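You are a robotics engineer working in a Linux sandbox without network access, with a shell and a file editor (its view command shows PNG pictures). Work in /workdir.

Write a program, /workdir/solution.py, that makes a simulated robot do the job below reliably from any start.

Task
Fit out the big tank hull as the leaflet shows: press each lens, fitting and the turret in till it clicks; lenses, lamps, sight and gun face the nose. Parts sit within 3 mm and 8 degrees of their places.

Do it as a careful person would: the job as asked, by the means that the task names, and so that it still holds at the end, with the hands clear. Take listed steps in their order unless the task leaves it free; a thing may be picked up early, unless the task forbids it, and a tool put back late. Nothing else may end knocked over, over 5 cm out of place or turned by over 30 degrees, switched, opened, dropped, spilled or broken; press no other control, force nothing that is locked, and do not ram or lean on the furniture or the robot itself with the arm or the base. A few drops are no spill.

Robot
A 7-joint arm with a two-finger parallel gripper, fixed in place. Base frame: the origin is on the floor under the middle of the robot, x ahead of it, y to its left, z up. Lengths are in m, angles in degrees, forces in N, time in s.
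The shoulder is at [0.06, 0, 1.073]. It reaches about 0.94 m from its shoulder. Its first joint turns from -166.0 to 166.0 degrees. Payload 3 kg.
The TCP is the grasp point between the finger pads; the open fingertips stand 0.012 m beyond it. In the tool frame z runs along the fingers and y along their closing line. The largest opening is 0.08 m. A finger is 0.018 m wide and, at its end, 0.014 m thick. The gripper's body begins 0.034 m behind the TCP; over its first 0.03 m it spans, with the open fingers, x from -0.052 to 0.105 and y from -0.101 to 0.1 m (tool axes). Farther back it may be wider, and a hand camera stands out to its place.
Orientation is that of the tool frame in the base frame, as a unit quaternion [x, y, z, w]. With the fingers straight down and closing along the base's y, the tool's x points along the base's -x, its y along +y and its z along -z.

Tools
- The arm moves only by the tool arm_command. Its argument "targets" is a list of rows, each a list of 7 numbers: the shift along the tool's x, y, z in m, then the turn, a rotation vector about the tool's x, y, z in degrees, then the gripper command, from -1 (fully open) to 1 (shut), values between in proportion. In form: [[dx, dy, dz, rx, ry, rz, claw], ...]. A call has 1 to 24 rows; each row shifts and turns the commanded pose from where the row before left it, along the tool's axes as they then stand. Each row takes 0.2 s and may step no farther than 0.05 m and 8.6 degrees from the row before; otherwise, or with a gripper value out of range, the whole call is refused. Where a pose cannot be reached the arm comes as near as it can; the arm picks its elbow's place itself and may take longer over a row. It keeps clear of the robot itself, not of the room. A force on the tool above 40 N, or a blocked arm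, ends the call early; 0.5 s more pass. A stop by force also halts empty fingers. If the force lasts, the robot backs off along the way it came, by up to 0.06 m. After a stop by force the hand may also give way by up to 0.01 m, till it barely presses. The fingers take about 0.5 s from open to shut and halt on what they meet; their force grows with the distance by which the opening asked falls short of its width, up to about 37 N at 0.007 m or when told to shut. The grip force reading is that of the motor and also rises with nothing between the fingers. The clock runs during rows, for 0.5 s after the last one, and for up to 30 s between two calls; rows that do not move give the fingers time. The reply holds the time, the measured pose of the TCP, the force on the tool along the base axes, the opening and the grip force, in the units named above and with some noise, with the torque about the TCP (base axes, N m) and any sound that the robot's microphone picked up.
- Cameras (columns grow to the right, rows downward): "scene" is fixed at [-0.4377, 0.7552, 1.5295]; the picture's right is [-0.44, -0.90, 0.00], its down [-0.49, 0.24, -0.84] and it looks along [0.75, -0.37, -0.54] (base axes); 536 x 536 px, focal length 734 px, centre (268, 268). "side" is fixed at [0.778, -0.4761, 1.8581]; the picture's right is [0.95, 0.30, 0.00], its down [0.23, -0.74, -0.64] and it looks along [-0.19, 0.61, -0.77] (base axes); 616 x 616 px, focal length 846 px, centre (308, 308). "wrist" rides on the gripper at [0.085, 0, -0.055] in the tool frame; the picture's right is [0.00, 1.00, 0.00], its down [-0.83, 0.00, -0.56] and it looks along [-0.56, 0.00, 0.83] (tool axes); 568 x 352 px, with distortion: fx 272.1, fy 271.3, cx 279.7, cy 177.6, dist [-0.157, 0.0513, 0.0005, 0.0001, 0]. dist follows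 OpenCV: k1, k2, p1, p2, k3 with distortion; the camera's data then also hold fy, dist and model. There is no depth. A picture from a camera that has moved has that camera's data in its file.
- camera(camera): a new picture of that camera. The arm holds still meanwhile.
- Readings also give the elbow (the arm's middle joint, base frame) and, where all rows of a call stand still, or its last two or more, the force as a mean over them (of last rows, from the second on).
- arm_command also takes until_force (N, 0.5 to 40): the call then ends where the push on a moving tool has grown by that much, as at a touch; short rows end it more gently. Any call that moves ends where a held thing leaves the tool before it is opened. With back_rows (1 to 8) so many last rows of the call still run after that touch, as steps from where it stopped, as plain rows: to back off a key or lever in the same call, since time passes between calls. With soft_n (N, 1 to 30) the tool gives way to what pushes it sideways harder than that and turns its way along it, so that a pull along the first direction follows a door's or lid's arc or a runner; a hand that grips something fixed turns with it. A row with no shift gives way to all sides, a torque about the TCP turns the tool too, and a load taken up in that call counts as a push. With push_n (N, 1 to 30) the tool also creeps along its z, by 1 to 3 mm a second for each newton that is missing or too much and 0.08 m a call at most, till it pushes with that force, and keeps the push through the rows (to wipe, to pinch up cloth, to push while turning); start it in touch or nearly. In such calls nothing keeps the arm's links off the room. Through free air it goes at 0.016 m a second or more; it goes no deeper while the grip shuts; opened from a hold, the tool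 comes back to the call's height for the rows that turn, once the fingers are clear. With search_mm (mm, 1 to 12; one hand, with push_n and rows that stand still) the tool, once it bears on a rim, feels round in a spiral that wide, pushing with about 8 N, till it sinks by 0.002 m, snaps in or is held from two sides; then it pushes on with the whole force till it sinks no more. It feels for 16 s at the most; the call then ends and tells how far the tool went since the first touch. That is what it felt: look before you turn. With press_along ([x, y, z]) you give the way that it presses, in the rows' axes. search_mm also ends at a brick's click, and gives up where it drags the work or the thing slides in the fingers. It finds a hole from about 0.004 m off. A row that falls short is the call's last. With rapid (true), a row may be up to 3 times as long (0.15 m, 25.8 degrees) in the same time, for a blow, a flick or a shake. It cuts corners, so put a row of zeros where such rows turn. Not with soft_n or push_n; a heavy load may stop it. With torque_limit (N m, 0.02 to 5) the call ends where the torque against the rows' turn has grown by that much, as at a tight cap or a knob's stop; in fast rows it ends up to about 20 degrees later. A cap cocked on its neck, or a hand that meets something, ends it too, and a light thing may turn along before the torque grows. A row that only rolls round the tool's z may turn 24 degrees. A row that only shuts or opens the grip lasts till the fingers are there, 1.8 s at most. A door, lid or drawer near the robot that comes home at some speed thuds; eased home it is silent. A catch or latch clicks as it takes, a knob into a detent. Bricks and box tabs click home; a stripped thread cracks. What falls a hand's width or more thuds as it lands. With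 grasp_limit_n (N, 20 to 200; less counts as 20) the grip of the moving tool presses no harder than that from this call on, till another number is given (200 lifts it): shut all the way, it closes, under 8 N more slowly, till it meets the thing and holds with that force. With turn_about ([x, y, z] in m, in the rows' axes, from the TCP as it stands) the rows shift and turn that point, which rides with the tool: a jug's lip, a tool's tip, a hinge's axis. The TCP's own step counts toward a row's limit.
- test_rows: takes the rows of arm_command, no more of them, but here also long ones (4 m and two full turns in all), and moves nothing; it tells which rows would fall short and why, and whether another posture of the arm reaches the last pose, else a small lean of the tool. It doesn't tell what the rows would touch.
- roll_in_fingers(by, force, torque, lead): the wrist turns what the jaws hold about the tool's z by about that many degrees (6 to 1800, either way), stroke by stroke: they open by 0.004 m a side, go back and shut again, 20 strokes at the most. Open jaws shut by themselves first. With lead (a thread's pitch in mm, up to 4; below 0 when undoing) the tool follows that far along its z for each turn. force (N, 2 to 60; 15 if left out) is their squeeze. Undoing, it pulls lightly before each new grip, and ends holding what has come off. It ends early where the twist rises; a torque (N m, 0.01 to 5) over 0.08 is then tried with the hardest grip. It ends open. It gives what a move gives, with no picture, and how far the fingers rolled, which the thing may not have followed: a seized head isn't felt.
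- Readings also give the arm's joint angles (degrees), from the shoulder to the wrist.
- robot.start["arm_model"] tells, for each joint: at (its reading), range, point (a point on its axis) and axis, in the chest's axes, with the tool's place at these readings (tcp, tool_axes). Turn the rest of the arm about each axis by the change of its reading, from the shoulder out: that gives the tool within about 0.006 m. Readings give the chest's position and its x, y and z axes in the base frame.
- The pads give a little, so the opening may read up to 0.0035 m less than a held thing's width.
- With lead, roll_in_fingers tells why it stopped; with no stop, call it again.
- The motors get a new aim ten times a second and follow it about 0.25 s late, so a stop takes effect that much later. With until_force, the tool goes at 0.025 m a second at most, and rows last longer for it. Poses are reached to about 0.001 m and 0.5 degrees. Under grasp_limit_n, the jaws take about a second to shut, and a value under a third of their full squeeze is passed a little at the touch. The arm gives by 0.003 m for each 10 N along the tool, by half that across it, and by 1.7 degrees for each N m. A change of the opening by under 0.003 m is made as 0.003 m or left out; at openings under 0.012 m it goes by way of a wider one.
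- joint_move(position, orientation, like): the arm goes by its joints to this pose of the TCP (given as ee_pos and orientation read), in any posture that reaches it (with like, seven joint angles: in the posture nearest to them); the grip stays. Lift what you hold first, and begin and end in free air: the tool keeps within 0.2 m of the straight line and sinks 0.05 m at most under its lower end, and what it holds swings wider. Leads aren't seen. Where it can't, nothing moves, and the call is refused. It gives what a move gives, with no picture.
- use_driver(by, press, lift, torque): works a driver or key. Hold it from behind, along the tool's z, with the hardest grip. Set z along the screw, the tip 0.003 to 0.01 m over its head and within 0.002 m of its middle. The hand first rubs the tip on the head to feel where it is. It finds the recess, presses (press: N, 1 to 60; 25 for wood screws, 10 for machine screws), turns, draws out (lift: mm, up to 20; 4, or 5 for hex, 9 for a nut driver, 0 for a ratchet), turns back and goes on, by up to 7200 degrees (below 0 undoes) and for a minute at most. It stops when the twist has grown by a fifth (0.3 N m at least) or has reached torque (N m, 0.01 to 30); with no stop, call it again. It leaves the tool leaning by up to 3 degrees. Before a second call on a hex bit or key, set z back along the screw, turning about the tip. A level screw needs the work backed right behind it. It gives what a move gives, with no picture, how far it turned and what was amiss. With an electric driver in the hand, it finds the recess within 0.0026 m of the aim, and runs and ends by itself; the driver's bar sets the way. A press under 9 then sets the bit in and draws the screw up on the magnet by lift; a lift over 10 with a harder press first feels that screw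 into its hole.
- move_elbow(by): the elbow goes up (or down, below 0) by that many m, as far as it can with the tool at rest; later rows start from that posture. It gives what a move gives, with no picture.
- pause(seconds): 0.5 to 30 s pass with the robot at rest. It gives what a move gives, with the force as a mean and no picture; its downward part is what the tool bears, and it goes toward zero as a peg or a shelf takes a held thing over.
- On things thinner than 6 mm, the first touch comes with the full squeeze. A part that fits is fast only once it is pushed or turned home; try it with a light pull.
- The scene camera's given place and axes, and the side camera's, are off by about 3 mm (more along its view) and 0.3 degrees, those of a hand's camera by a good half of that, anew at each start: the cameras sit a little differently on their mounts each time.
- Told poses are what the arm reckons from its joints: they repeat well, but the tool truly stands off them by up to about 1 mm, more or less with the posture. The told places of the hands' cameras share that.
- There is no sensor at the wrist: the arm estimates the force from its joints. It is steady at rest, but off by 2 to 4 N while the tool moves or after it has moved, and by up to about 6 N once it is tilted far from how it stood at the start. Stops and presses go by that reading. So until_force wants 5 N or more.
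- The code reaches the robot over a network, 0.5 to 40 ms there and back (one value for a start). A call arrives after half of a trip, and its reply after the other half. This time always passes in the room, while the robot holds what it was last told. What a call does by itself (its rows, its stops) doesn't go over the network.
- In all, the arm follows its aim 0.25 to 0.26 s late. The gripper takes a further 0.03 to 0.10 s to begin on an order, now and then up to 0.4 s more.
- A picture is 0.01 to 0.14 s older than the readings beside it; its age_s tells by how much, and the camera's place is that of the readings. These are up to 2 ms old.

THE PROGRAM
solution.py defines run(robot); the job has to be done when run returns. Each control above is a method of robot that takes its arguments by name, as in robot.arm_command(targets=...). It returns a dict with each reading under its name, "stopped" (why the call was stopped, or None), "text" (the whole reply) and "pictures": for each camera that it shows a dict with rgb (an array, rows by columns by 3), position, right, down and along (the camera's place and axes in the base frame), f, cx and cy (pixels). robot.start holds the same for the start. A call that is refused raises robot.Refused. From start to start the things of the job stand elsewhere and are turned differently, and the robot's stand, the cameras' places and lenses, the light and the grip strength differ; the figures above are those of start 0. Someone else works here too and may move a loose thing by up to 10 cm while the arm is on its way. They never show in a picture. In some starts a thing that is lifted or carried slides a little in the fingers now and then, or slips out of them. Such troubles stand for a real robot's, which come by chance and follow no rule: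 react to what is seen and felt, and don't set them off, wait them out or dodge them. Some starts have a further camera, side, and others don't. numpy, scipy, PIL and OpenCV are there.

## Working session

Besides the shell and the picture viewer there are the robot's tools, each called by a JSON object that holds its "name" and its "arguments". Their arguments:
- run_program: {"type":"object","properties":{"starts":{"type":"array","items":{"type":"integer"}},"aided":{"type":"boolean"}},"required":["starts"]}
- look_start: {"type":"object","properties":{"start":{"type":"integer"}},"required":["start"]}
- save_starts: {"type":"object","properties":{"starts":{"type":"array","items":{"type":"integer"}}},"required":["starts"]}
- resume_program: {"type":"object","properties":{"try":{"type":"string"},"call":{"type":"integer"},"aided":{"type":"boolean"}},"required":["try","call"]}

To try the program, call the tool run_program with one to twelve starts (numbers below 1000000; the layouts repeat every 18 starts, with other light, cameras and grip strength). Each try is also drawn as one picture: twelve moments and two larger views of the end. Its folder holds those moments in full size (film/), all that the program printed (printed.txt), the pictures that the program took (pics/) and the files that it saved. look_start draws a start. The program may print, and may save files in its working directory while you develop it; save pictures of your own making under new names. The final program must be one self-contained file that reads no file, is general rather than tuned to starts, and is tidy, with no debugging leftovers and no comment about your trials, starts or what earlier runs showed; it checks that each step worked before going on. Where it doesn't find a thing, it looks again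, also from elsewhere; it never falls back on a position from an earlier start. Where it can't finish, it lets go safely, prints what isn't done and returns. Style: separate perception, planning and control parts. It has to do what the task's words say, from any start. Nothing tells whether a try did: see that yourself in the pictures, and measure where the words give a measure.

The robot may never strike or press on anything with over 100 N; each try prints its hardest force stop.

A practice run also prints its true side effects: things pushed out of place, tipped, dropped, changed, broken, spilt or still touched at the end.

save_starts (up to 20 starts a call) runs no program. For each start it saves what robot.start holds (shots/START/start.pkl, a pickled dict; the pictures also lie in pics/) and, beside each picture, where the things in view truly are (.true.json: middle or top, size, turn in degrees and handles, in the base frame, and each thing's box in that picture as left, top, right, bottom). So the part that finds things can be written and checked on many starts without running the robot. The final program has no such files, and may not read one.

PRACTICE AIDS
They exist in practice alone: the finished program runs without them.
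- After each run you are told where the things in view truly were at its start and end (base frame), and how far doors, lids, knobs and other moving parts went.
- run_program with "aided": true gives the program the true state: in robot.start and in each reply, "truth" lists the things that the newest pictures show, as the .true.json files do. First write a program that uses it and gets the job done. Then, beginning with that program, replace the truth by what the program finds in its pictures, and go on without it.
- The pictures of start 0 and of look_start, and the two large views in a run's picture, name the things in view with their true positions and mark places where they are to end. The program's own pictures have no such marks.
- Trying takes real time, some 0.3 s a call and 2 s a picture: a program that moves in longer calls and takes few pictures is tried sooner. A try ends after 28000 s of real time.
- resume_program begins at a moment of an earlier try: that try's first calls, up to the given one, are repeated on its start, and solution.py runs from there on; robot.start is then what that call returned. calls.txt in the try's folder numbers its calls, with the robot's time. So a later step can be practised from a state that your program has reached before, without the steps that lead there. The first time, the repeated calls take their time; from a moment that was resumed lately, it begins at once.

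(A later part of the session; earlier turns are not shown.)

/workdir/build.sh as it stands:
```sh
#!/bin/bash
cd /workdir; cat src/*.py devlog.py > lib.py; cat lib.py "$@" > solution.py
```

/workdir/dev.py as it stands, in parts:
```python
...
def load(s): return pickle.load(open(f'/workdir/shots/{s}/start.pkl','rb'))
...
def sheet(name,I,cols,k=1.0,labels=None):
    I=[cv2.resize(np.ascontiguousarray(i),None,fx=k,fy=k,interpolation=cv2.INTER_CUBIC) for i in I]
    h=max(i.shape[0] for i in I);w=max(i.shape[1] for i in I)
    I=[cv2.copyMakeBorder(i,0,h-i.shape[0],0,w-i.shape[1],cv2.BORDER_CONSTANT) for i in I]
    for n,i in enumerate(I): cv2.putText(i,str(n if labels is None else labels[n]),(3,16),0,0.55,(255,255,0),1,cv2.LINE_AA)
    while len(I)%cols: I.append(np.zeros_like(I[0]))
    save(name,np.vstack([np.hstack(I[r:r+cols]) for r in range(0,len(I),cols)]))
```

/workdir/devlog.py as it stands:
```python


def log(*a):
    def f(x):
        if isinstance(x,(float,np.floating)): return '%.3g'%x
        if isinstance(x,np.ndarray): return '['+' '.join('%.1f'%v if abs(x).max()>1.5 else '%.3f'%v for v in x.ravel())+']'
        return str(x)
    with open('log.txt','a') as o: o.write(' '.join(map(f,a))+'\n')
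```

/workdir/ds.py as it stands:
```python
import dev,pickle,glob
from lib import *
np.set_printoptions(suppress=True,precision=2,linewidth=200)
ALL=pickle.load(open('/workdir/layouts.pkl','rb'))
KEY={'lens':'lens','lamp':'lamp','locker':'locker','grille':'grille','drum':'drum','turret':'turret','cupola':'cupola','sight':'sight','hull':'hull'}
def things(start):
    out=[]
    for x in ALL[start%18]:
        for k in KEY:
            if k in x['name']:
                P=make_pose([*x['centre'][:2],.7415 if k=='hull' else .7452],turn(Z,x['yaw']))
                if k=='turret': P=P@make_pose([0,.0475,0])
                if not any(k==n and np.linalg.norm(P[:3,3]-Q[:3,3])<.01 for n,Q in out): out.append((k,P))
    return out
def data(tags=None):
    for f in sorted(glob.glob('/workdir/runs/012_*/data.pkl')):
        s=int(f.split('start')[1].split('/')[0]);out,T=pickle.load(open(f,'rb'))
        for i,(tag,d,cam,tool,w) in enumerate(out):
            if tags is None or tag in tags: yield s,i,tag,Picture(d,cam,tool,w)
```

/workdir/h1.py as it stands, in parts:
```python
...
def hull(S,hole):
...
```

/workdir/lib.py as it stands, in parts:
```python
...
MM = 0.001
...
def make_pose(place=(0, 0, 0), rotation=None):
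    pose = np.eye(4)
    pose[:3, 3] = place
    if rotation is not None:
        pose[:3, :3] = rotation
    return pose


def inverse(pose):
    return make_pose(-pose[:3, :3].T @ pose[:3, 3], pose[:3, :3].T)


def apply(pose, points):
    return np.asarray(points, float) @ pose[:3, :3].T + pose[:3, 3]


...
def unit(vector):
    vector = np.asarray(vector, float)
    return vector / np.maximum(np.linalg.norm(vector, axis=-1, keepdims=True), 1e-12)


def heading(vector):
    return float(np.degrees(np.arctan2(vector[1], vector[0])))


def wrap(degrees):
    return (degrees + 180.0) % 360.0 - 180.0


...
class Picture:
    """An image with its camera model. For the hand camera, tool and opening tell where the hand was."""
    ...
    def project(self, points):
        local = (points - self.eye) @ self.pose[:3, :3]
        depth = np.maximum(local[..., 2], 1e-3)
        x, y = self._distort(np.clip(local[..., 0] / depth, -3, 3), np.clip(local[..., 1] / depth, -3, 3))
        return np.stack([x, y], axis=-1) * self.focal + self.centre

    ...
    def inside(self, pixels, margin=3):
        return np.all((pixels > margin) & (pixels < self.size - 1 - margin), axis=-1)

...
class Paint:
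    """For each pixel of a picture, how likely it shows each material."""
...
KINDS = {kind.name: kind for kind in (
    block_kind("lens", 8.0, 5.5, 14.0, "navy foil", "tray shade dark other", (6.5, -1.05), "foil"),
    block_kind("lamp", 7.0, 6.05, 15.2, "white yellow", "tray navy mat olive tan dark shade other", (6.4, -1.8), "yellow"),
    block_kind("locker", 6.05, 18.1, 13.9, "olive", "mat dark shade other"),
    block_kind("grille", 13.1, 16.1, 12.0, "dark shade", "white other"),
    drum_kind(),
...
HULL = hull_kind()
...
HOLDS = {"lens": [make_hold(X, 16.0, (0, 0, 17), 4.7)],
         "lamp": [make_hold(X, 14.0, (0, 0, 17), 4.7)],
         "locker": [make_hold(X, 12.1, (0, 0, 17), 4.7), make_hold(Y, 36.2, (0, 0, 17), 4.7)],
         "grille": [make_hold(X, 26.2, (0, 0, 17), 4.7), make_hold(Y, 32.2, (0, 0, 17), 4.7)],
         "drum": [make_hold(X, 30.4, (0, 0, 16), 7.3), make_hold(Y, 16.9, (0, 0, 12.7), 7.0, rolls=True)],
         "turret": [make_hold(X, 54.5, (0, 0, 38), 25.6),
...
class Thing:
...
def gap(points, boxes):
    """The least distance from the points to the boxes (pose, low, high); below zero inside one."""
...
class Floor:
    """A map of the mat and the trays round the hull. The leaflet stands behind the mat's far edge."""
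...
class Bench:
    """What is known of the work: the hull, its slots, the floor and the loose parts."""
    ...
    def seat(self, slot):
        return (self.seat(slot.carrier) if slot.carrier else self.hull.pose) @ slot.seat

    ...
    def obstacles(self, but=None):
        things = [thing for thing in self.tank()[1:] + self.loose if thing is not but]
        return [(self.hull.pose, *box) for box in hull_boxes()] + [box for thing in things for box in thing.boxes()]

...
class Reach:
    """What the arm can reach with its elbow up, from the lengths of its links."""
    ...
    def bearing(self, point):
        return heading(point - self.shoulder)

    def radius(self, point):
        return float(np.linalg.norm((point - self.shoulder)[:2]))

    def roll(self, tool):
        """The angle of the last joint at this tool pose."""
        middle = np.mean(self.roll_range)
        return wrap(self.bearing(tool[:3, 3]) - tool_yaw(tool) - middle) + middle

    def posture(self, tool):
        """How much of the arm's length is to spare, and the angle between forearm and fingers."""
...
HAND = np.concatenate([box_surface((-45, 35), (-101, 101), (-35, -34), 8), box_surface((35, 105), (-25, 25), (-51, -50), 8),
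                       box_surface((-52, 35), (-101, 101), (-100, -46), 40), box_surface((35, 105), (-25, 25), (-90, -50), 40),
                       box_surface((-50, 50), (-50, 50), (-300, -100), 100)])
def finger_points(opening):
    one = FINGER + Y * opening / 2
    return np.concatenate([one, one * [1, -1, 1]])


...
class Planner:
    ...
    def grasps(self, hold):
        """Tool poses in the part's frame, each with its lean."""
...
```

```bash
cd /workdir && cat src/50_plan.py src/60_arm.py && cat t6.py
```

```text
# ======================================================================== planning

class Reach:
    """What the arm can reach with its elbow up, from the lengths of its links."""

    def __init__(self, start):
        model = start["arm_model"]
        points, tcp = np.array(model["point"]), np.array(model["tcp"])
        self.shoulder = points[0] + start["chest position"]
        self.upper_arm = np.linalg.norm(points[3] - points[0])
        self.forearm = np.linalg.norm(points[5] - points[3])
        self.hand = float((tcp - points[5]) @ model["axis"][6])
        self.offset = float(np.linalg.norm(np.cross(tcp - points[5], model["axis"][6])))
        self.roll_range = model["range"][6]

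    def bearing(self, point):
        return heading(point - self.shoulder)

    def radius(self, point):
        return float(np.linalg.norm((point - self.shoulder)[:2]))

    def roll(self, tool):
        """The angle of the last joint at this tool pose."""
        middle = np.mean(self.roll_range)
        return wrap(self.bearing(tool[:3, 3]) - tool_yaw(tool) - middle) + middle

    def posture(self, tool):
        """How much of the arm's length is to spare, and the angle between forearm and fingers."""
        along = tool[:3, 2]
        wrist = tool[:3, 3] - self.hand * along - self.shoulder
        wrist -= self.offset * unit(wrist - (wrist @ along) * along)
        span = np.linalg.norm(wrist)
        cosine = (self.forearm ** 2 + span ** 2 - self.upper_arm ** 2) / (2 * self.forearm * span)
        forearm = turn(unit(np.cross(Z, wrist)), np.degrees(np.arccos(np.clip(cosine, -1, 1)))) @ unit(wrist)
        outward = np.sign(np.cross(along, forearm) @ np.cross(wrist, Z))
        return self.upper_arm + self.forearm - span, outward * np.degrees(np.arccos(np.clip(forearm @ along, -1, 1)))


def tool_yaw(tool):
    """Where the hand camera would look, were the tool set upright by the shortest way."""
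    x, y = tool[:3, 0], tool[:3, 1]
    return heading([y[1] - x[0], -y[0] - x[1]])


def sweep(reach, start, goal):
    """Poses between start and goal, on an arc round the shoulder, turning the way that the last joint allows."""
    swing = wrap(reach.bearing(goal[:3, 3]) - reach.bearing(start[:3, 3]))
    twist = swing + reach.roll(start) - reach.roll(goal)
    foot = make_pose(reach.shoulder)

    def swung(pose, about_shoulder, about_itself):
        place = apply(foot @ make_pose(rotation=turn(Z, about_shoulder)) @ inverse(foot), pose[:3, 3])
        return make_pose(place, turn(Z, about_itself) @ pose[:3, :3])

    unswung = swung(goal, -swing, -twist)
    count = int(np.ceil(max(abs(twist) / 7.5, difference(start, goal)[0] / 0.04, 1)))
    return [swung(between(start, unswung, i / count), swing * i / count, twist * i / count) for i in range(1, count)]


def box_surface(x, y, z, step):
    """Points (m) on the faces of a box given in mm."""
    ticks = [np.linspace(a, b, max(2, int(abs(b - a) / step) + 2)) for a, b in (x, y, z)]
    points = np.stack(np.meshgrid(*ticks), axis=-1).reshape(-1, 3)
    return points[np.any((points == points.min(axis=0)) | (points == points.max(axis=0)), axis=1)] * MM


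FINGER = np.concatenate([box_surface((-9, 9), (0, 14), (-6, 12), 4), box_surface((-10, 10), (0, 20), (-14, -6), 7),
                         box_surface((-11, 11), (0, 27), (-34, -14), 7)])
HAND = np.concatenate([box_surface((-45, 35), (-101, 101), (-35, -34), 8), box_surface((35, 105), (-25, 25), (-51, -50), 8),
                       box_surface((-52, 35), (-101, 101), (-100, -46), 40), box_surface((35, 105), (-25, 25), (-90, -50), 40),
                       box_surface((-50, 50), (-50, 50), (-300, -100), 100)])


def finger_points(opening):
    one = FINGER + Y * opening / 2
    return np.concatenate([one, one * [1, -1, 1]])


@dataclass(eq=False)
class Transfer:
    """How a part is taken and where it is brought."""
    hold: Hold
    grasp: np.ndarray       # the tool's pose in the part's frame
    turn: np.ndarray        # which of its like poses the part takes at the goal
    taking: float           # the opening before the grasp
    leaving: float          # the opening after it
    cost: float


class Planner:
    LEANS = (0, 7, 14, 20, 26, -7, -14, -20, -26)
    SIDE_LEANS = (0, 4, 8, -4, -8)

    def __init__(self, reach, bench):
        self.reach, self.bench = reach, bench

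    def past_back(self, tool):
        return self.bench.floor.past_back(apply(tool, HAND)) if self.bench.floor else -1.0

    def strain(self, tool):
        """A price for the pose: nearness to the arm's limits and to the leaflet. Infinite if out of reach."""
        spare, bend = self.reach.posture(tool)
        roll, (least, most) = self.reach.roll(tool), self.reach.roll_range
        roll_spare = min(roll - least, most - roll)
        if spare < 6 * MM or bend < 0 or roll_spare < 12:
            return np.inf
        return (0.8 * max(0.0, 25 - spare / MM) + 0.4 * max(0.0, 28 - bend) + 0.2 * max(0.0, 35 - roll_spare)
                + 0.5 * max(0.0, self.past_back(tool) / MM + 5))

    def pulled_in(self, tool, past_back=0.0):
        """The pose, brought toward the robot till it is in easy reach and clear of the leaflet."""
        inward = unit((self.reach.shoulder - tool[:3, 3]) * [1, 1, 0])
        for _ in range(60):
            if self.reach.posture(tool)[0] > 8 * MM and self.past_back(tool) <= past_back:
                break
            tool = shifted(tool, 5 * MM * inward)
        return tool

    def route(self, start, goal, load=np.zeros((0, 3))):
        """Poses that lead up, across and down to the goal; load holds a carried part's corners in the tool frame."""
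        points = np.concatenate([finger_points(0.04), HAND, load])
        hang = max(-(points @ pose[2, :3]).min() for pose in (start, goal))
        height = (self.bench.top() if self.bench.hull else USUAL_MAT_HEIGHT + 0.2) + hang + 0.012
        up, over = (shifted(pose, Z * max(0.0, height - pose[2, 3])) for pose in (start, goal))
        allowed = max(0.0, self.past_back(up), self.past_back(over))
        return [up] + [self.pulled_in(pose, allowed) for pose in sweep(self.reach, up, over)] + [over, goal]

    def view(self, target, height, swivel=0.0):
        """A tool pose from which the hand camera, this high over the mat, looks at the target."""
        floor = self.bench.floor
        yaw = swivel + (heading(floor.outward) if floor else self.reach.bearing(target))
        eye = np.array([*target[:2], floor.level if floor else USUAL_MAT_HEIGHT]) + height * (Z - 0.42 * turn(Z, yaw) @ X)
        rotation = pointing_down(yaw)
        return self.pulled_in(make_pose(eye - rotation @ CAMERA_MOUNT[:3, 3], rotation), -0.01)

    def grasps(self, hold):
        """Tool poses in the part's frame, each with its lean."""
        for flip, lean in itertools.product((0, 180), self.SIDE_LEANS if hold.rolls else self.LEANS):
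            yaw = heading(hold.axis) + 90 + flip
            rotation = pointing_down(yaw) @ turn(X, lean) if hold.rolls else pointing_down(yaw, lean)
            height = hold.tip - (finger_points(hold.width) @ rotation[2]).min()
            along = rotation[:, 2]
            yield make_pose(hold.aim + along * (height - hold.aim[2]) / along[2], rotation), abs(lean)

    def free_opening(self, tool, width, plays, margin, obstacles):
        """The widest opening, with one of these plays a side, at which the hand keeps the margin; or None."""
        hand = apply(tool, HAND)
        if hand[:, 2].min() < self.bench.floor.level + 0.014 or gap(hand, obstacles) < 3 * MM:
            return None
        for opening in (min(width + 2 * play * MM, 0.08) for play in plays):
            if min(gap(apply(tool, finger_points(at)), obstacles) for at in (width, opening)) >= margin:
                return opening
        return None

    def transfer(self, part, goal, pressing=True):
        """The cheapest way to bring the part to the goal pose in one grasp, or None."""
        obstacles = self.bench.obstacles(but=part)
        turns = part.kind.turns if pressing else (0,)
        options = []
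        for hold in (hold for hold in HOLDS[part.kind.name] if hold.presses or not pressing):
            for grasp, lean in self.grasps(hold):
                taking = 0.35 * lean + 4.0 * hold.rolls + self.strain(part.pose @ grasp)
                for turned in (make_pose(rotation=turn(Z, angle)) for angle in turns[::1 + len(turns) // 12]):
                    if np.isfinite(taking):
                        twist = abs(self.reach.roll(goal @ turned @ grasp)) + abs(self.reach.roll(part.pose @ grasp))
                        options.append((taking + self.strain(goal @ turned @ grasp) + 0.02 * twist, hold, grasp, turned))
        for cost, hold, grasp, turned in sorted(options, key=lambda option: option[0])[:80]:
            if np.isfinite(cost):
                leaving = self.free_opening(goal @ turned @ grasp, hold.width, (3, 2, 1.2), 0.2 * MM, obstacles)
                taking = leaving and self.free_opening(part.pose @ grasp, hold.width, (8, 5, 3), 1.5 * MM, obstacles)
                if taking:
                    return Transfer(hold, grasp, turned, taking, leaving, cost)
        return None

    def free_places(self, part):
        """Poses of the part, turned as it is, on free flat floor in easy reach, the nearest first."""
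        obstacles = self.bench.obstacles(but=part)
        points = np.concatenate([box_surface(*zip(low / MM, high / MM), 8) for _, low, high in part.boxes()])
        body = part.kind.solids[0]

        def price(place):
            radius = self.reach.radius(place)
            return np.linalg.norm(place - part.place) + 3 * max(0.0, radius - 0.77, 0.52 - radius)

        for place in sorted(level_grid(part.place, 0.2, 0.01, part.place[2]).reshape(-1, 3), key=price):
            pose = make_pose(place, part.pose[:3, :3])
            height = self.bench.floor.flat_height(apply(pose, body[body[:, 2] < 5 * MM]))
            if height is not None:
                pose[2, 3] = height
                if gap(apply(pose, body), obstacles) > 0.022 and gap(apply(pose, points), obstacles) > 6 * MM:
                    yield pose

    def staging(self, part, goal):
        """A place to set the part down, from which it can be brought to the goal, and the way there; or None."""
        others = [thing for thing in self.bench.loose if thing is not part]
        for pose in itertools.islice(self.free_places(part), 0, 120, 8):
            first = self.transfer(part, pose, pressing=False)
            if first is None:
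                continue
            moved = Thing(part.kind, pose)
            self.bench.loose, known = others + [moved], self.bench.loose
            second = self.transfer(moved, goal)
            self.bench.loose = known
            if second is not None:
                return pose, first
        return None


# ======================================================================== control

class Stopped(Exception):
    """A move through free air ended early."""


class Arm:
    """The robot's arm, gripper and cameras."""

    ROW_SHIFT, ROW_TURN, ROWS = 0.045, 8.0, 24

    def __init__(self, robot):
        self.robot = robot
        self.reach = Reach(robot.start)
        self.sounds = []
        self._read(robot.start)
        self.claw = self._claw_for(self.opening)
        self.mount = locate_hand_camera(robot.start["pictures"]["wrist"], self.opening)

    @staticmethod
    def _claw_for(opening):
        return float(np.clip(1.0 - opening / 0.04, -1.0, 1.0))

    def _read(self, reply):
        self.tool = make_pose(reply["ee_pos"], Rotation.from_quat(reply["orientation"]).as_matrix())
        self.force = np.array(reply["contact_force"], float)
        self.opening = float(reply["opening"])
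        self.joints = np.array(reply["joint angles"], float)
        self.stopped = reply.get("stopped")
        if reply.get("heard"):
            self.sounds.append(str(reply["heard"]))

    def follow(self, poses, step=ROW_SHIFT, **options):
        """Go through the poses on straight lines; tells whether the arm got through without a stop."""
        rows, last = [], self.tool
        for goal in poses:
            distance, angle = difference(last, goal)
            count = max(1, int(np.ceil(max(distance / step, angle / self.ROW_TURN))))
            points = [between(last, goal, i / count) for i in range(count + 1)]
                change = inverse(a) @ b
                rows.append([*map(float, change[:3, 3]), *map(float, turn_vector(change[:3, :3])), self.claw])
            last = goal
        for first in range(0, len(rows), self.ROWS):
            self._read(self.robot.arm_command(targets=rows[first:first + self.ROWS], **options))
            if self.stopped:
                return False
        return True

    def move(self, *poses, step=ROW_SHIFT):
        if not self.follow(poses, step):
            raise Stopped(self.stopped)

    def travel(self, goal, height):
        """Up to the height, across and down to the goal."""
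        self.move(*route(self.reach, self.tool, goal, height))

    def set_opening(self, opening):
        self.claw = self._claw_for(opening)
        self._read(self.robot.arm_command(targets=[[0, 0, 0, 0, 0, 0, self.claw]]))

    def look(self):
        data = self.robot.camera(camera="wrist")["pictures"]["wrist"]
        return Picture(data, self.tool @ self.mount, self.tool, self.opening)

    def fixed_views(self):
        names = [name for name in self.robot.start["pictures"] if name != "wrist"]
        return [Picture(self.robot.camera(camera=name)["pictures"][name]) for name in names]
from ds import *
import time
class F:  # planning test on true layouts
    pass
D={s:p for s,i,tag,p in data(['survey'])}
for s,p in D.items():
    r=Reach(dev.load(s));b=Bench();T=things(s);b.hull=Thing(HULL,[P for k,P in T if k=='hull'][0])
    b.floor=Floor([Paint(x[3]) for x in data() if x[0]==s],b.hull,r.bearing(b.hull.place));b.loose=[Thing(KINDS[k],P) for k,P in T if k!='hull']
    pl=Planner(r,b);out=[];t=time.time()
    for k in dict.fromkeys(x.kind for x in b.slots):
        for part in sorted([x for x in b.loose if x.kind is k],key=lambda x:-r.radius(x.place)):
            slot=min([x for x in b.slots if x.kind is k and not x.filled],key=lambda x:np.linalg.norm(b.seat(x)[:3,3]-part.place))
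            tr=pl.transfer(part,b.seat(slot));txt=''
            if tr is None:
                st=pl.staging(part,b.seat(slot));txt='STAGE(%s)'%(st and '%.0f w%.0f c%.0f'%(np.linalg.norm(st[0][:3,3]-part.place)*1e3,st[1].hold.width*1e3,st[1].cost))
                if st: part.pose=st[0];tr=pl.transfer(part,b.seat(slot))
            if tr:
                G=b.seat(slot)@tr.turn@tr.grasp
                txt+='w%.0f l%.0f r%.0f>%.0f'%(tr.hold.width*1e3,np.degrees(np.arccos(-G[2,2])),r.roll(part.pose@tr.grasp),r.roll(G))+(' c%.0f'%tr.cost if tr.cost>6 else '')+(' WALL%.0f'%(pl.past_back(G)*1e3) if pl.past_back(G)>0 else '')
            if k.name in('drum','turret','grille') or not tr or tr.cost>6: out.append(k.name[:3]+' '+txt)
            slot.filled=True;b.loose.remove(part)
    print(s,len(b.floor.trays),'%.0fs'%(time.time()-t),' | '.join(out))
```

View /workdir/start0/pics/000_side.png

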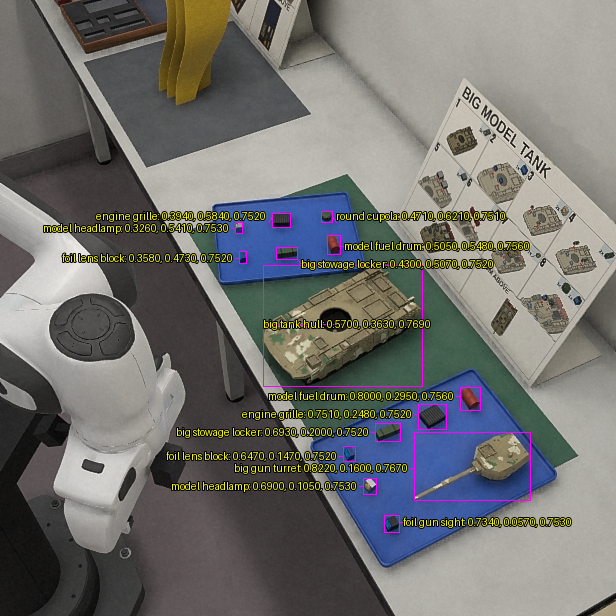

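```bash
cd /workdir && ./build.sh && cat dev.py ds.py pfit.py && time python3 t6.py
```

```text
import pickle,json,cv2,numpy as np
def load(s): return pickle.load(open(f'/workdir/shots/{s}/start.pkl','rb'))
def truth(s):
    names={}
    for c in ['scene','side','wrist']:
        try: T=json.load(open(f'/workdir/shots/{s}/pics/000_{c}.true.json'))['things']
        except FileNotFoundError: continue
        for x in T: names[(x['name'],tuple(x['centre']))]=x
    return list(names.values())
def pic(path):
    p=json.load(open(path.replace('.png','.json')))
    p={k:(np.array(v) if isinstance(v,list) else v) for k,v in p.items()}
    p['rgb']=cv2.imread(path)[...,::-1].copy(); return p
def proj(p,X):
    X=np.asarray(X,float)-p['position']
    x=X@p['right'];y=X@p['down'];z=X@p['along']
    x=x/z;y=y/z
    if 'dist' in p:
        k1,k2,p1,p2,k3=p['dist'];r2=x*x+y*y;g=1+k1*r2+k2*r2*r2+k3*r2**3
        x,y=x*g+2*p1*x*y+p2*(r2+2*x*x),y*g+p1*(r2+2*y*y)+2*p2*x*y
    return np.stack([p['f']*x+p['cx'],p.get('fy',p['f'])*y+p['cy']],-1)
def ray(p,uv):
    uv=np.asarray(uv,float)
    x=(uv[...,0]-p['cx'])/p['f'];y=(uv[...,1]-p['cy'])/p.get('fy',p['f'])
    if 'dist' in p:
        k1,k2,p1,p2,k3=p['dist'];x0,y0=x,y
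        for _ in range(20):
            r2=x*x+y*y;g=1+k1*r2+k2*r2*r2+k3*r2**3
            x,y=(x0-2*p1*x*y-p2*(r2+2*x*x))/g,(y0-p1*(r2+2*y*y)-2*p2*x*y)/g
    d=x[...,None]*p['right']+y[...,None]*p['down']+p['along']
    return d/np.linalg.norm(d,axis=-1,keepdims=True)
def tri(obs):
    A=np.zeros((3,3));b=np.zeros(3)
    for p,uv in obs:
        d=ray(p,uv);M=np.eye(3)-np.outer(d,d);A+=M;b+=M@p['position']
    return np.linalg.solve(A,b)
def onz(p,uv,z):
    d=ray(p,uv);return p['position']+d*((z-p['position'][2])/d[...,2])[...,None]
def save(name,rgb): cv2.imwrite('/workdir/v/'+name+'.png',np.ascontiguousarray(rgb[...,::-1]))
import glob
def wrists(run): return [pic(f) for f in sorted(glob.glob(f'/workdir/runs/{run}*/pics/*wrist.png'))]
def sheet(name,I,cols,k=1.0,labels=None):
    I=[cv2.resize(np.ascontiguousarray(i),None,fx=k,fy=k,interpolation=cv2.INTER_CUBIC) for i in I]
    h=max(i.shape[0] for i in I);w=max(i.shape[1] for i in I)
    I=[cv2.copyMakeBorder(i,0,h-i.shape[0],0,w-i.shape[1],cv2.BORDER_CONSTANT) for i in I]
    for n,i in enumerate(I): cv2.putText(i,str(n if labels is None else labels[n]),(3,16),0,0.55,(255,255,0),1,cv2.LINE_AA)
    while len(I)%cols: I.append(np.zeros_like(I[0]))
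    save(name,np.vstack([np.hstack(I[r:r+cols]) for r in range(0,len(I),cols)]))
import dev,pickle,glob
from lib import *
np.set_printoptions(suppress=True,precision=2,linewidth=200)
ALL=pickle.load(open('/workdir/layouts.pkl','rb'))
KEY={'lens':'lens','lamp':'lamp','locker':'locker','grille':'grille','drum':'drum','turret':'turret','cupola':'cupola','sight':'sight','hull':'hull'}
def things(start):
    out=[]
    for x in ALL[start%18]:
        for k in KEY:
            if k in x['name']:
                P=make_pose([*x['centre'][:2],.7415 if k=='hull' else .7452],turn(Z,x['yaw']))
                if k=='turret': P=P@make_pose([0,.0475,0])
                if not any(k==n and np.linalg.norm(P[:3,3]-Q[:3,3])<.01 for n,Q in out): out.append((k,P))
    return out
def data(tags=None):
    for f in sorted(glob.glob('/workdir/runs/012_*/data.pkl')):
        s=int(f.split('start')[1].split('/')[0]);out,T=pickle.load(open(f,'rb'))
        for i,(tag,d,cam,tool,w) in enumerate(out):
            if tags is None or tag in tags: yield s,i,tag,Picture(d,cam,tool,w)
# parametric model fitting (development only)
from lib import *
import dev,pickle,glob
np.set_printoptions(suppress=True,precision=2,linewidth=170)
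def pfit(items,x,sig,widths=(3,2,1.5,1,.8,.8,.8),verbose=True,x0=None):
    """items(x)-> list of (picture,edges,pose); pictures fixed"""
    x=np.array(x,float);x0=x.copy() if x0 is None else np.array(x0,float);sig=np.array(sig,float)
    for w in widths:
        it=items(x);sc=[EdgeScan(p,e,T,max(3,2.5*w)//1) for p,e,T in it]
        J=[]
        for k in range(len(x)):
            y=x.copy();y[k]+=0.003*sig[k]
            cols=[]
            for s,(p,e,T),(p0,e0,T0) in zip(sc,items(y),it):
                cols.append(s.motion(apply(T,e.ends[s.index]).mean(1))/0.003 if len(e.ends)==len(e0.ends) else np.zeros(len(s.index)))
            J.append(np.concatenate(cols))
        J=np.array(J).T
        off,st=map(np.concatenate,zip(*(s.peaks(w) for s in sc)))
        d=np.zeros(len(x))
        for _ in range(5):
            m=off-J@d;W=clarity(st)**2/(1+(m/(.5*w))**2)**2/.09
            H=(J.T*W)@J+np.eye(len(x));d=np.linalg.solve(H,(J.T*W)@off-(x-x0)/sig)
        x=x+d*sig
    if verbose: print('n',len(m),'med',np.median(abs(m)).round(3),'inl',((abs(m)<.8)&(st>.015)).mean().round(2))
    return x,np.sqrt(np.diag(np.linalg.inv(H)))*sig
def overlay(p,items,k=6,pad=8,box=None):
    segs=[]
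    for e,T in items:
        i=e.showing(p,T); segs.append(p.project(apply(T,e.ends[i])))
    S=np.concatenate(segs)
    if box is None:
        if not len(S): return np.zeros((50,50,3),np.uint8)
        lo=np.maximum(S.reshape(-1,2).min(0)-pad,0).astype(int);hi=(S.reshape(-1,2).max(0)+pad).astype(int)
    else: lo,hi=np.array(box[:2]),np.array(box[2:])
    im=cv2.resize(p.rgb[lo[1]:hi[1],lo[0]:hi[0]].astype(np.uint8),None,fx=k,fy=k,interpolation=cv2.INTER_CUBIC)
    for a,b in ((S-lo+.5)*k-.5)*16: cv2.line(im,tuple(a.astype(int)),tuple(((a+3*b)/4).astype(int)),(255,0,255),1,cv2.LINE_AA,4)
    return im
A=np.radians(34.2);M0=make_pose([0.085,0,-0.055],np.array([[0,1,0],[-np.cos(A),0,-np.sin(A)],[-np.sin(A),0,np.cos(A)]]).T)
def dpose(d): return make_pose(np.array(d[:3])*MM,turn(d[3:6],1))
def finger_edges(w):
    import f1;return f1.fingers([11.17,-7.74,-6.1,7.5,8,13],w)
def cal_mount(data,w):
    e=finger_edges(w);e.ends=apply(inverse(M0),e.ends);e.faces=e.faces@M0[:3,:3];e.bright=e.bright@M0[:3,:3]
    f=fit_edges([Picture(data,np.eye(4))],e,np.eye(4),[.001,.001,.002,.17,.17,.17]);return M0@inverse(f.pose)
def runpics(run):
    W=dev.wrists(run);M=cal_mount(W[0],0.08);out=[]
    for w in W:
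        T=Picture(w).pose@inverse(M0);out.append(Picture(w,T@M,T))
    return out
18 2 0s gri w26 l0 r-29>-18 | gri w26 l0 r40>-14 | dru w30 l7 r-18>-17 | dru w17 l0 r-70>77 c7 | tur w54 l14 r-31>-18 c9
19 2 0s len w16 l0 r-32>-195 c9 | lam w14 l0 r-52>-196 c9 | gri w32 l0 r55>73 | gri w26 l0 r15>-13 | dru w17 l8 r67>-109 c11 | dru w17 l8 r-94>76 c18 | tur w54 l14 r-36>-194 c13 | sig w14 l0 r-41>-194 c9
20 2 0s gri w26 l0 r-42>-28 | gri w26 l0 r11>-24 | dru w30 l14 r-30>-26 c6 | dru w17 l8 r-97>-113 c12 | tur w54 l26 r-42>-29 c21
21 2 0s gri w26 l0 r-48>-21 | gri w26 l0 r14>-17 | dru w30 l0 r-35>-20 | dru w17 l0 r84>74 c8 | tur w54 l14 r-48>-21 c8
22 2 1s len w16 l0 r-34>-189 c7 | lam w14 l0 r-53>-190 c8 | gri w32 l7 r-127>80 c7 | gri w26 l0 r22>-6 | dru STAGE(None) | dru w17 l0 r-87>84 c7 | tur STAGE(112 w6 c13)w54 l0 r-38>-187 c7 | sig w14 l0 r-42>-188 c7
23 2 1s gri w26 l7 r-32>-27 | gri w26 lnan r-5>-24 | dru STAGE(None) | dru w17 l8 r69>67 c22 WALL19 | tur STAGE(113 w6 c11)w54 lnan r-32>-28
24 2 0s gri w26 l0 r-35>-30 | gri w26 l0 r8>-27 | dru w30 l7 r-24>-28 | dru w17 l8 r80>65 c20 | tur w54 l14 r-37>-31 c6
25 2 1s gri w26 l14 r-30>-7 | gri w26 l0 r0>-4 | dru STAGE(None) | dru w17 l8 r-106>-94 c35 WALL33 | tur STAGE(120 w6 c12)w54 l0 r-30>-6
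26 2 0s gri w26 l0 r-19>-6 | gri w26 l0 r40>-2 | dru w30 l0 r-9>-5 | dru w17 l0 r-72>-92 c7 | tur w54 l0 r-23>-4
27 2 2s len STAGE(None) | gri w26 l7 r-28>-29 | gri w26 lnan r8>-26 | dru STAGE(None) | dru w17 l8 r-99>-115 c15 | tur STAGE(108 w6 c8)w54 lnan r-30>-30
28 2 2s len STAGE(None) | len w16 l0 r-191>-28 c8 | lam STAGE(None) | gri w26 l0 r-36>-37 | gri w26 l0 r6>-34 | dru w30 l20 r-25>-39 c9 | dru w17 l8 r-101>54 c25 | tur STAGE(None) | sig STAGE(None)
33 2 1s len w16 l0 r-27>-196 c9 | len w16 l0 r-23>-192 c8 | lam STAGE(None) | gri w32 l0 r59>71 | gri w26 l0 r-5>-15 | dru w17 l8 r70>69 c28 | dru w17 l0 r69>74 c7 | tur w54 l26 r-33>-195 c19 | sig w14 l0 r-37>-196 c9/workdir/t6.py:19: RuntimeWarning: invalid value encountered in arccos
  txt+='w%.0f l%.0f r%.0f>%.0f'%(tr.hold.width*1e3,np.degrees(np.arccos(-G[2,2])),r.roll(part.pose@tr.grasp),r.roll(G))+(' c%.0f'%tr.cost if tr.cost>6 else '')+(' WALL%.0f'%(pl.past_back(G)*1e3) if pl.past_back(G)>0 else '')

real	0m15.343s
user	0m16.422s
sys	0m0.360s
```

```bash
cd /workdir && cat > t7.py <<'EOF'
from ds import *
import sys
def setup(s):
    r=Reach(dev.load(s));b=Bench();T=things(s);b.hull=Thing(HULL,[P for k,P in T if k=='hull'][0])
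    b.floor=Floor([Paint(x[3]) for x in data() if x[0]==s],b.hull,r.bearing(b.hull.place));b.loose=[Thing(KINDS[k],P) for k,P in T if k!='hull']
    return r,b,Planner(r,b)
for s,name in ((22,'drum'),(23,'drum'),(27,'lens'),(28,'lens'),(28,'turret'),(33,'lamp')):
    r,b,pl=setup(s)
    k=KINDS[name]
    for x in b.slots:
        if x.kind is k: break
        x.filled=True
    b.loose=[p for p in b.loose if any(x.kind is p.kind and not x.filled for x in b.slots)]
    part=sorted([x for x in b.loose if x.kind is k],key=lambda x:-r.radius(x.place))[0]
    slot=min([x for x in b.slots if x.kind is k and not x.filled],key=lambda x:np.linalg.norm(b.seat(x)[:3,3]-part.place))
    print(s,name,'r %.3f'%r.radius(part.place),'seat r %.3f'%r.radius(b.seat(slot)[:3,3]),'in hull',apply(inverse(b.hull.pose),part.place)*1e3,'yaw',wrap(heading(part.pose[:3,0])-heading(b.hull.pose[:3,0])))
    obs=b.obstacles(but=part)
    hold=HOLDS[name][0]
    for g,lean in pl.grasps(hold):
        if lean not in(0,14,26): continue
        A=part.pose@g;B=b.seat(slot)@g
        print('  lean%2d z%.2f'%(lean,g[1,2]),'pick spare %.0f bend %.0f roll %.0f hand %.0f'%(r.posture(A)[0]*1e3,r.posture(A)[1],r.roll(A),gap(apply(A,HAND),obs)*1e3),'| put spare %.0f bend %.0f roll %.0f hand %.0f fin %.1f'%(r.posture(B)[0]*1e3,r.posture(B)[1],r.roll(B),gap(apply(B,HAND),obs)*1e3,gap(apply(B,finger_points(hold.width+.003)),obs)*1e3))
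EOF
python3 t7.py
```

```text
22 drum r 0.847 seat r 0.576 in hull [-130.33 -148.51    3.7 ] yaw -169.0
  lean 0 z0.00 pick spare -46 bend 82 roll -26 hand 2 | put spare 228 bend 41 roll -191 hand 34 fin 1.0
  lean14 z0.24 pick spare -6 bend 68 roll -26 hand -6 | put spare 176 bend 63 roll -191 hand 23 fin 1.0
  lean26 z0.44 pick spare 21 bend 43 roll -26 hand -10 | put spare 129 bend 81 roll -190 hand -0 fin 1.0
  lean14 z-0.24 pick spare -93 bend 97 roll -26 hand 11 | put spare 271 bend 20 roll -191 hand 43 fin 1.0
  lean26 z-0.44 pick spare -136 bend 108 roll -26 hand 15 | put spare 298 bend 5 roll -191 hand 43 fin 1.0
  lean 0 z0.00 pick spare -46 bend 82 roll -206 hand -5 | put spare 228 bend 41 roll -11 hand 34 fin 1.0
  lean14 z-0.24 pick spare -93 bend 97 roll -206 hand 5 | put spare 271 bend 20 roll -11 hand 43 fin 1.0
  lean26 z-0.44 pick spare -136 bend 108 roll -206 hand 15 | put spare 298 bend 5 roll -11 hand 43 fin 1.0
  lean14 z0.24 pick spare -6 bend 68 roll -206 hand -6 | put spare 176 bend 63 roll -11 hand 24 fin 1.0
  lean26 z0.44 pick spare 21 bend 43 roll -206 hand -14 | put spare 129 bend 81 roll -10 hand 14 fin 1.0
23 drum r 0.856 seat r 0.779 in hull [209.6   78.03   3.7 ] yaw -17.0
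  lean 0 z0.00 pick spare -55 bend 82 roll -21 hand 17 | put spare 26 bend 71 roll -26 hand 34 fin 1.0
  lean14 z0.24 pick spare -14 bend 67 roll -21 hand 9 | put spare 67 bend 48 roll -26 hand 23 fin 1.0
  lean26 z0.44 pick spare 14 bend 44 roll -21 hand 1 | put spare 95 bend 32 roll -26 hand -0 fin 1.0
  lean14 z-0.24 pick spare -104 bend 97 roll -21 hand 15 | put spare -22 bend 99 roll -25 hand 43 fin 1.0
  lean26 z-0.44 pick spare -149 bend 109 roll -21 hand 14 | put spare -66 bend 111 roll -25 hand 43 fin 1.0
  lean 0 z0.00 pick spare -55 bend 82 roll -201 hand 17 | put spare 26 bend 71 roll -206 hand 34 fin 1.0
  lean14 z-0.24 pick spare -104 bend 97 roll -201 hand 15 | put spare -22 bend 99 roll -205 hand 43 fin 1.0
  lean26 z-0.44 pick spare -149 bend 109 roll -201 hand 14 | put spare -66 bend 111 roll -205 hand 43 fin 1.0
  lean14 z0.24 pick spare -14 bend 67 roll -201 hand 7 | put spare 67 bend 48 roll -206 hand 24 fin 1.0
  lean26 z0.44 pick spare 14 bend 44 roll -201 hand -1 | put spare 95 bend 32 roll -206 hand 14 fin 1.0
27 lens r 0.664 seat r 0.662 in hull [ 126.66 -139.74    3.7 ] yaw -23.0
  lean 0 z0.00 pick spare 134 bend 48 roll -23 hand -1 | put spare 143 bend 52 roll -35 hand 47 fin 1.0
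  lean14 z0.24 pick spare 172 bend 28 roll -23 hand 1 | put spare 179 bend 35 roll -35 hand 40 fin 1.0
  lean26 z0.44 pick spare 196 bend 15 roll -23 hand 0 | put spare 203 bend 24 roll -35 hand 33 fin 1.0
  lean14 z-0.24 pick spare 88 bend 69 roll -23 hand -6 | put spare 100 bend 71 roll -35 hand 37 fin 1.0
  lean26 z-0.44 pick spare 45 bend 89 roll -23 hand -9 | put spare 60 bend 88 roll -34 hand 27 fin 1.0
  lean 0 z0.00 pick spare 134 bend 48 roll -203 hand -1 | put spare 143 bend 52 roll -215 hand 47 fin 1.0
  lean14 z-0.24 pick spare 88 bend 69 roll -203 hand -4 | put spare 100 bend 71 roll -215 hand 38 fin 1.0
  lean26 z-0.44 pick spare 45 bend 89 roll -203 hand -9 | put spare 60 bend 88 roll -214 hand 15 fin 1.0
  lean14 z0.24 pick spare 172 bend 28 roll -203 hand 1 | put spare 179 bend 35 roll -215 hand 40 fin 1.0
  lean26 z0.44 pick spare 196 bend 15 roll -203 hand 0 | put spare 203 bend 24 roll -215 hand 31 fin 1.0
28 lens r 0.643 seat r 0.743 in hull [-149.67  188.9     3.7 ] yaw 160.0
  lean 0 z0.00 pick spare 154 bend 45 roll -33 hand 8 | put spare 62 bend 63 roll -212 hand 47 fin 1.0
  lean14 z0.24 pick spare 189 bend 28 roll -33 hand 17 | put spare 17 bend 87 roll -212 hand 40 fin 1.0
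  lean26 z0.44 pick spare 210 bend 19 roll -33 hand 26 | put spare -24 bend 110 roll -212 hand 33 fin 1.0
  lean14 z-0.24 pick spare 112 bend 65 roll -33 hand 8 | put spare 100 bend 44 roll -212 hand 37 fin 1.0
  lean26 z-0.44 pick spare 72 bend 82 roll -33 hand 5 | put spare 125 bend 31 roll -212 hand 27 fin 1.0
  lean 0 z0.00 pick spare 154 bend 45 roll -213 hand 8 | put spare 62 bend 63 roll -32 hand 47 fin 1.0
  lean14 z-0.24 pick spare 112 bend 65 roll -213 hand 8 | put spare 100 bend 44 roll -32 hand 38 fin 1.0
  lean26 z-0.44 pick spare 72 bend 82 roll -213 hand 7 | put spare 125 bend 31 roll -32 hand 15 fin 1.0
  lean14 z0.24 pick spare 189 bend 28 roll -213 hand 18 | put spare 17 bend 87 roll -32 hand 40 fin 1.0
  lean26 z0.44 pick spare 210 bend 19 roll -213 hand 28 | put spare -24 bend 110 roll -32 hand 31 fin 1.0
28 turret r 0.855 seat r 0.688 in hull [-304.12   42.91    3.7 ] yaw 166.0
  lean 0 z0.00 pick spare -52 bend 84 roll -37 hand 100 | put spare 117 bend 56 roll -212 hand 47 fin 1.8
  lean14 z0.24 pick spare -17 bend 71 roll -38 hand 76 | put spare 73 bend 76 roll -212 hand 39 fin 1.8
  lean26 z0.44 pick spare 7 bend 54 roll -38 hand 61 | put spare 32 bend 95 roll -212 hand 30 fin 1.8
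  lean14 z-0.24 pick spare -93 bend 96 roll -37 hand 130 | put spare 155 bend 38 roll -212 hand 39 fin 1.8
  lean26 z-0.44 pick spare -131 bend 107 roll -37 hand 148 | put spare 181 bend 26 roll -212 hand 29 fin 1.8
  lean 0 z0.00 pick spare -52 bend 84 roll -217 hand 137 | put spare 117 bend 56 roll -32 hand 47 fin 1.8
  lean14 z-0.24 pick spare -93 bend 96 roll -217 hand 142 | put spare 155 bend 38 roll -32 hand 38 fin 1.8
  lean26 z-0.44 pick spare -131 bend 107 roll -217 hand 147 | put spare 181 bend 26 roll -32 hand 14 fin 1.8
  lean14 z0.24 pick spare -17 bend 71 roll -218 hand 126 | put spare 73 bend 76 roll -32 hand 37 fin 1.8
  lean26 z0.44 pick spare 7 bend 54 roll -218 hand 115 | put spare 32 bend 95 roll -32 hand 26 fin 1.8
33 lamp r 0.664 seat r 0.740 in hull [-205.18   75.72    3.7 ] yaw -167.0
  lean 0 z0.00 pick spare 134 bend 48 roll -48 hand 20 | put spare 65 bend 63 roll -197 hand 36 fin 1.0
  lean14 z0.24 pick spare 162 bend 35 roll -48 hand 29 | put spare 16 bend 89 roll -197 hand 43 fin 1.0
  lean26 z0.44 pick spare 179 bend 29 roll -48 hand 29 | put spare -30 bend 112 roll -197 hand 37 fin 1.0
  lean14 z-0.24 pick spare 100 bend 64 roll -48 hand 10 | put spare 108 bend 41 roll -197 hand 30 fin 1.0
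  lean26 z-0.44 pick spare 67 bend 80 roll -48 hand -0 | put spare 137 bend 23 roll -197 hand 24 fin 1.0
  lean 0 z0.00 pick spare 134 bend 48 roll 132 hand 20 | put spare 65 bend 63 roll -17 hand 36 fin 1.0
  lean14 z-0.24 pick spare 100 bend 64 roll 132 hand 13 | put spare 108 bend 41 roll -17 hand 30 fin 1.0
  lean26 z-0.44 pick spare 67 bend 80 roll 132 hand 4 | put spare 137 bend 23 roll -17 hand 16 fin 1.0
  lean14 z0.24 pick spare 162 bend 35 roll 132 hand 30 | put spare 16 bend 89 roll -17 hand 43 fin 1.0
  lean26 z0.44 pick spare 179 bend 29 roll 132 hand 29 | put spare -30 bend 112 roll -17 hand 36 fin 1.0
```

```bash
cd /workdir && cat > h3.py <<'EOF'
from ds import *
I=[]
B=[(-20,20,-101,101,-34),(-32,32,-101,101,-95),(35,105,-25,25,-50),(-52,-30,-25,25,-46)]
for s in range(0,40):
    st=dev.load(s)
    T=make_pose(st['ee_pos'],Rotation.from_quat(st['orientation']).as_matrix())
    for c in ('scene','side'):
        if c not in st['pictures']: continue
        p=Picture(st['pictures'][c])
        m=p.project(apply(T,[0,0,-.05]));d=np.linalg.norm(p.eye-T[:3,3]);h=int(.15*p.focal[0]/d)
        if not p.inside(m,h*.9): continue
        view=apply(inverse(T),p.eye)
        k=360/(2*h)
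        M=np.array([[k,0,180-k*m[0]],[0,k,180-k*m[1]]])
        im=cv2.warpAffine(p.rgb.astype(np.uint8),M,(360,360),flags=cv2.INTER_CUBIC)
        for (x0,x1,y0,y1,z),col in zip(B,[(255,0,0),(0,255,0),(0,0,255),(255,0,255)]):
            q=p.project(apply(T,np.array([(x0,y0,z),(x1,y0,z),(x1,y1,z),(x0,y1,z)])*MM))@M[:,:2].T+M[:,2]
            cv2.polylines(im,[q.astype(np.int32)],True,col,1)
        I.append((heading(view),unit(view)[2],im,s,c))
I.sort(key=lambda x:x[0]);print([(int(a),round(b,2),s,c) for a,b,_,s,c in I])
I=[I[int(i)] for i in np.linspace(0,len(I)-1,6)]
dev.sheet('hand',[x[2] for x in I],3,labels=['%d %d'%(x[3],x[0]) for x in I])
EOF
python3 h3.py; python3 -c "
import dev;print(dev.load(0)['arm_model']['range'])"
```

```text
[(-174, np.float64(-0.45), 27, 'side'), (-155, np.float64(-0.38), 23, 'side'), (-150, np.float64(-0.53), 20, 'side'), (-144, np.float64(-0.68), 9, 'side'), (-135, np.float64(-0.09), 8, 'scene'), (-129, np.float64(-0.87), 0, 'side'), (-126, np.float64(-0.37), 11, 'side'), (-124, np.float64(-0.42), 4, 'scene'), (-124, np.float64(-0.61), 18, 'side'), (-119, np.float64(-0.12), 16, 'scene'), (-118, np.float64(-0.61), 34, 'side'), (-117, np.float64(-0.49), 10, 'side'), (-117, np.float64(-0.66), 33, 'side'), (-117, np.float64(-0.75), 19, 'side'), (-112, np.float64(-0.7), 16, 'side'), (-109, np.float64(-0.52), 39, 'scene'), (-107, np.float64(-0.73), 25, 'side'), (-104, np.float64(-0.51), 28, 'side'), (-101, np.float64(-0.42), 21, 'side'), (-101, np.float64(-0.5), 4, 'side'), (-76, np.float64(-0.4), 24, 'scene'), (-70, np.float64(-0.48), 24, 'side'), (-65, np.float64(-0.59), 6, 'side'), (-13, np.float64(-0.99), 18, 'scene'), (20, np.float64(-0.61), 39, 'side'), (25, np.float64(-0.28), 19, 'scene'), (29, np.float64(-0.16), 28, 'scene'), (35,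 np.float64(-0.52), 34, 'scene'), (41, np.float64(-0.52), 33, 'scene')]
[[-164.0, 164.0], [-99.0, 99.0], [-164.0, 164.0], [6.0, 174.0], [-164.0, 164.0], [-33.0, 179.0], [-209.0, 119.0]]
```

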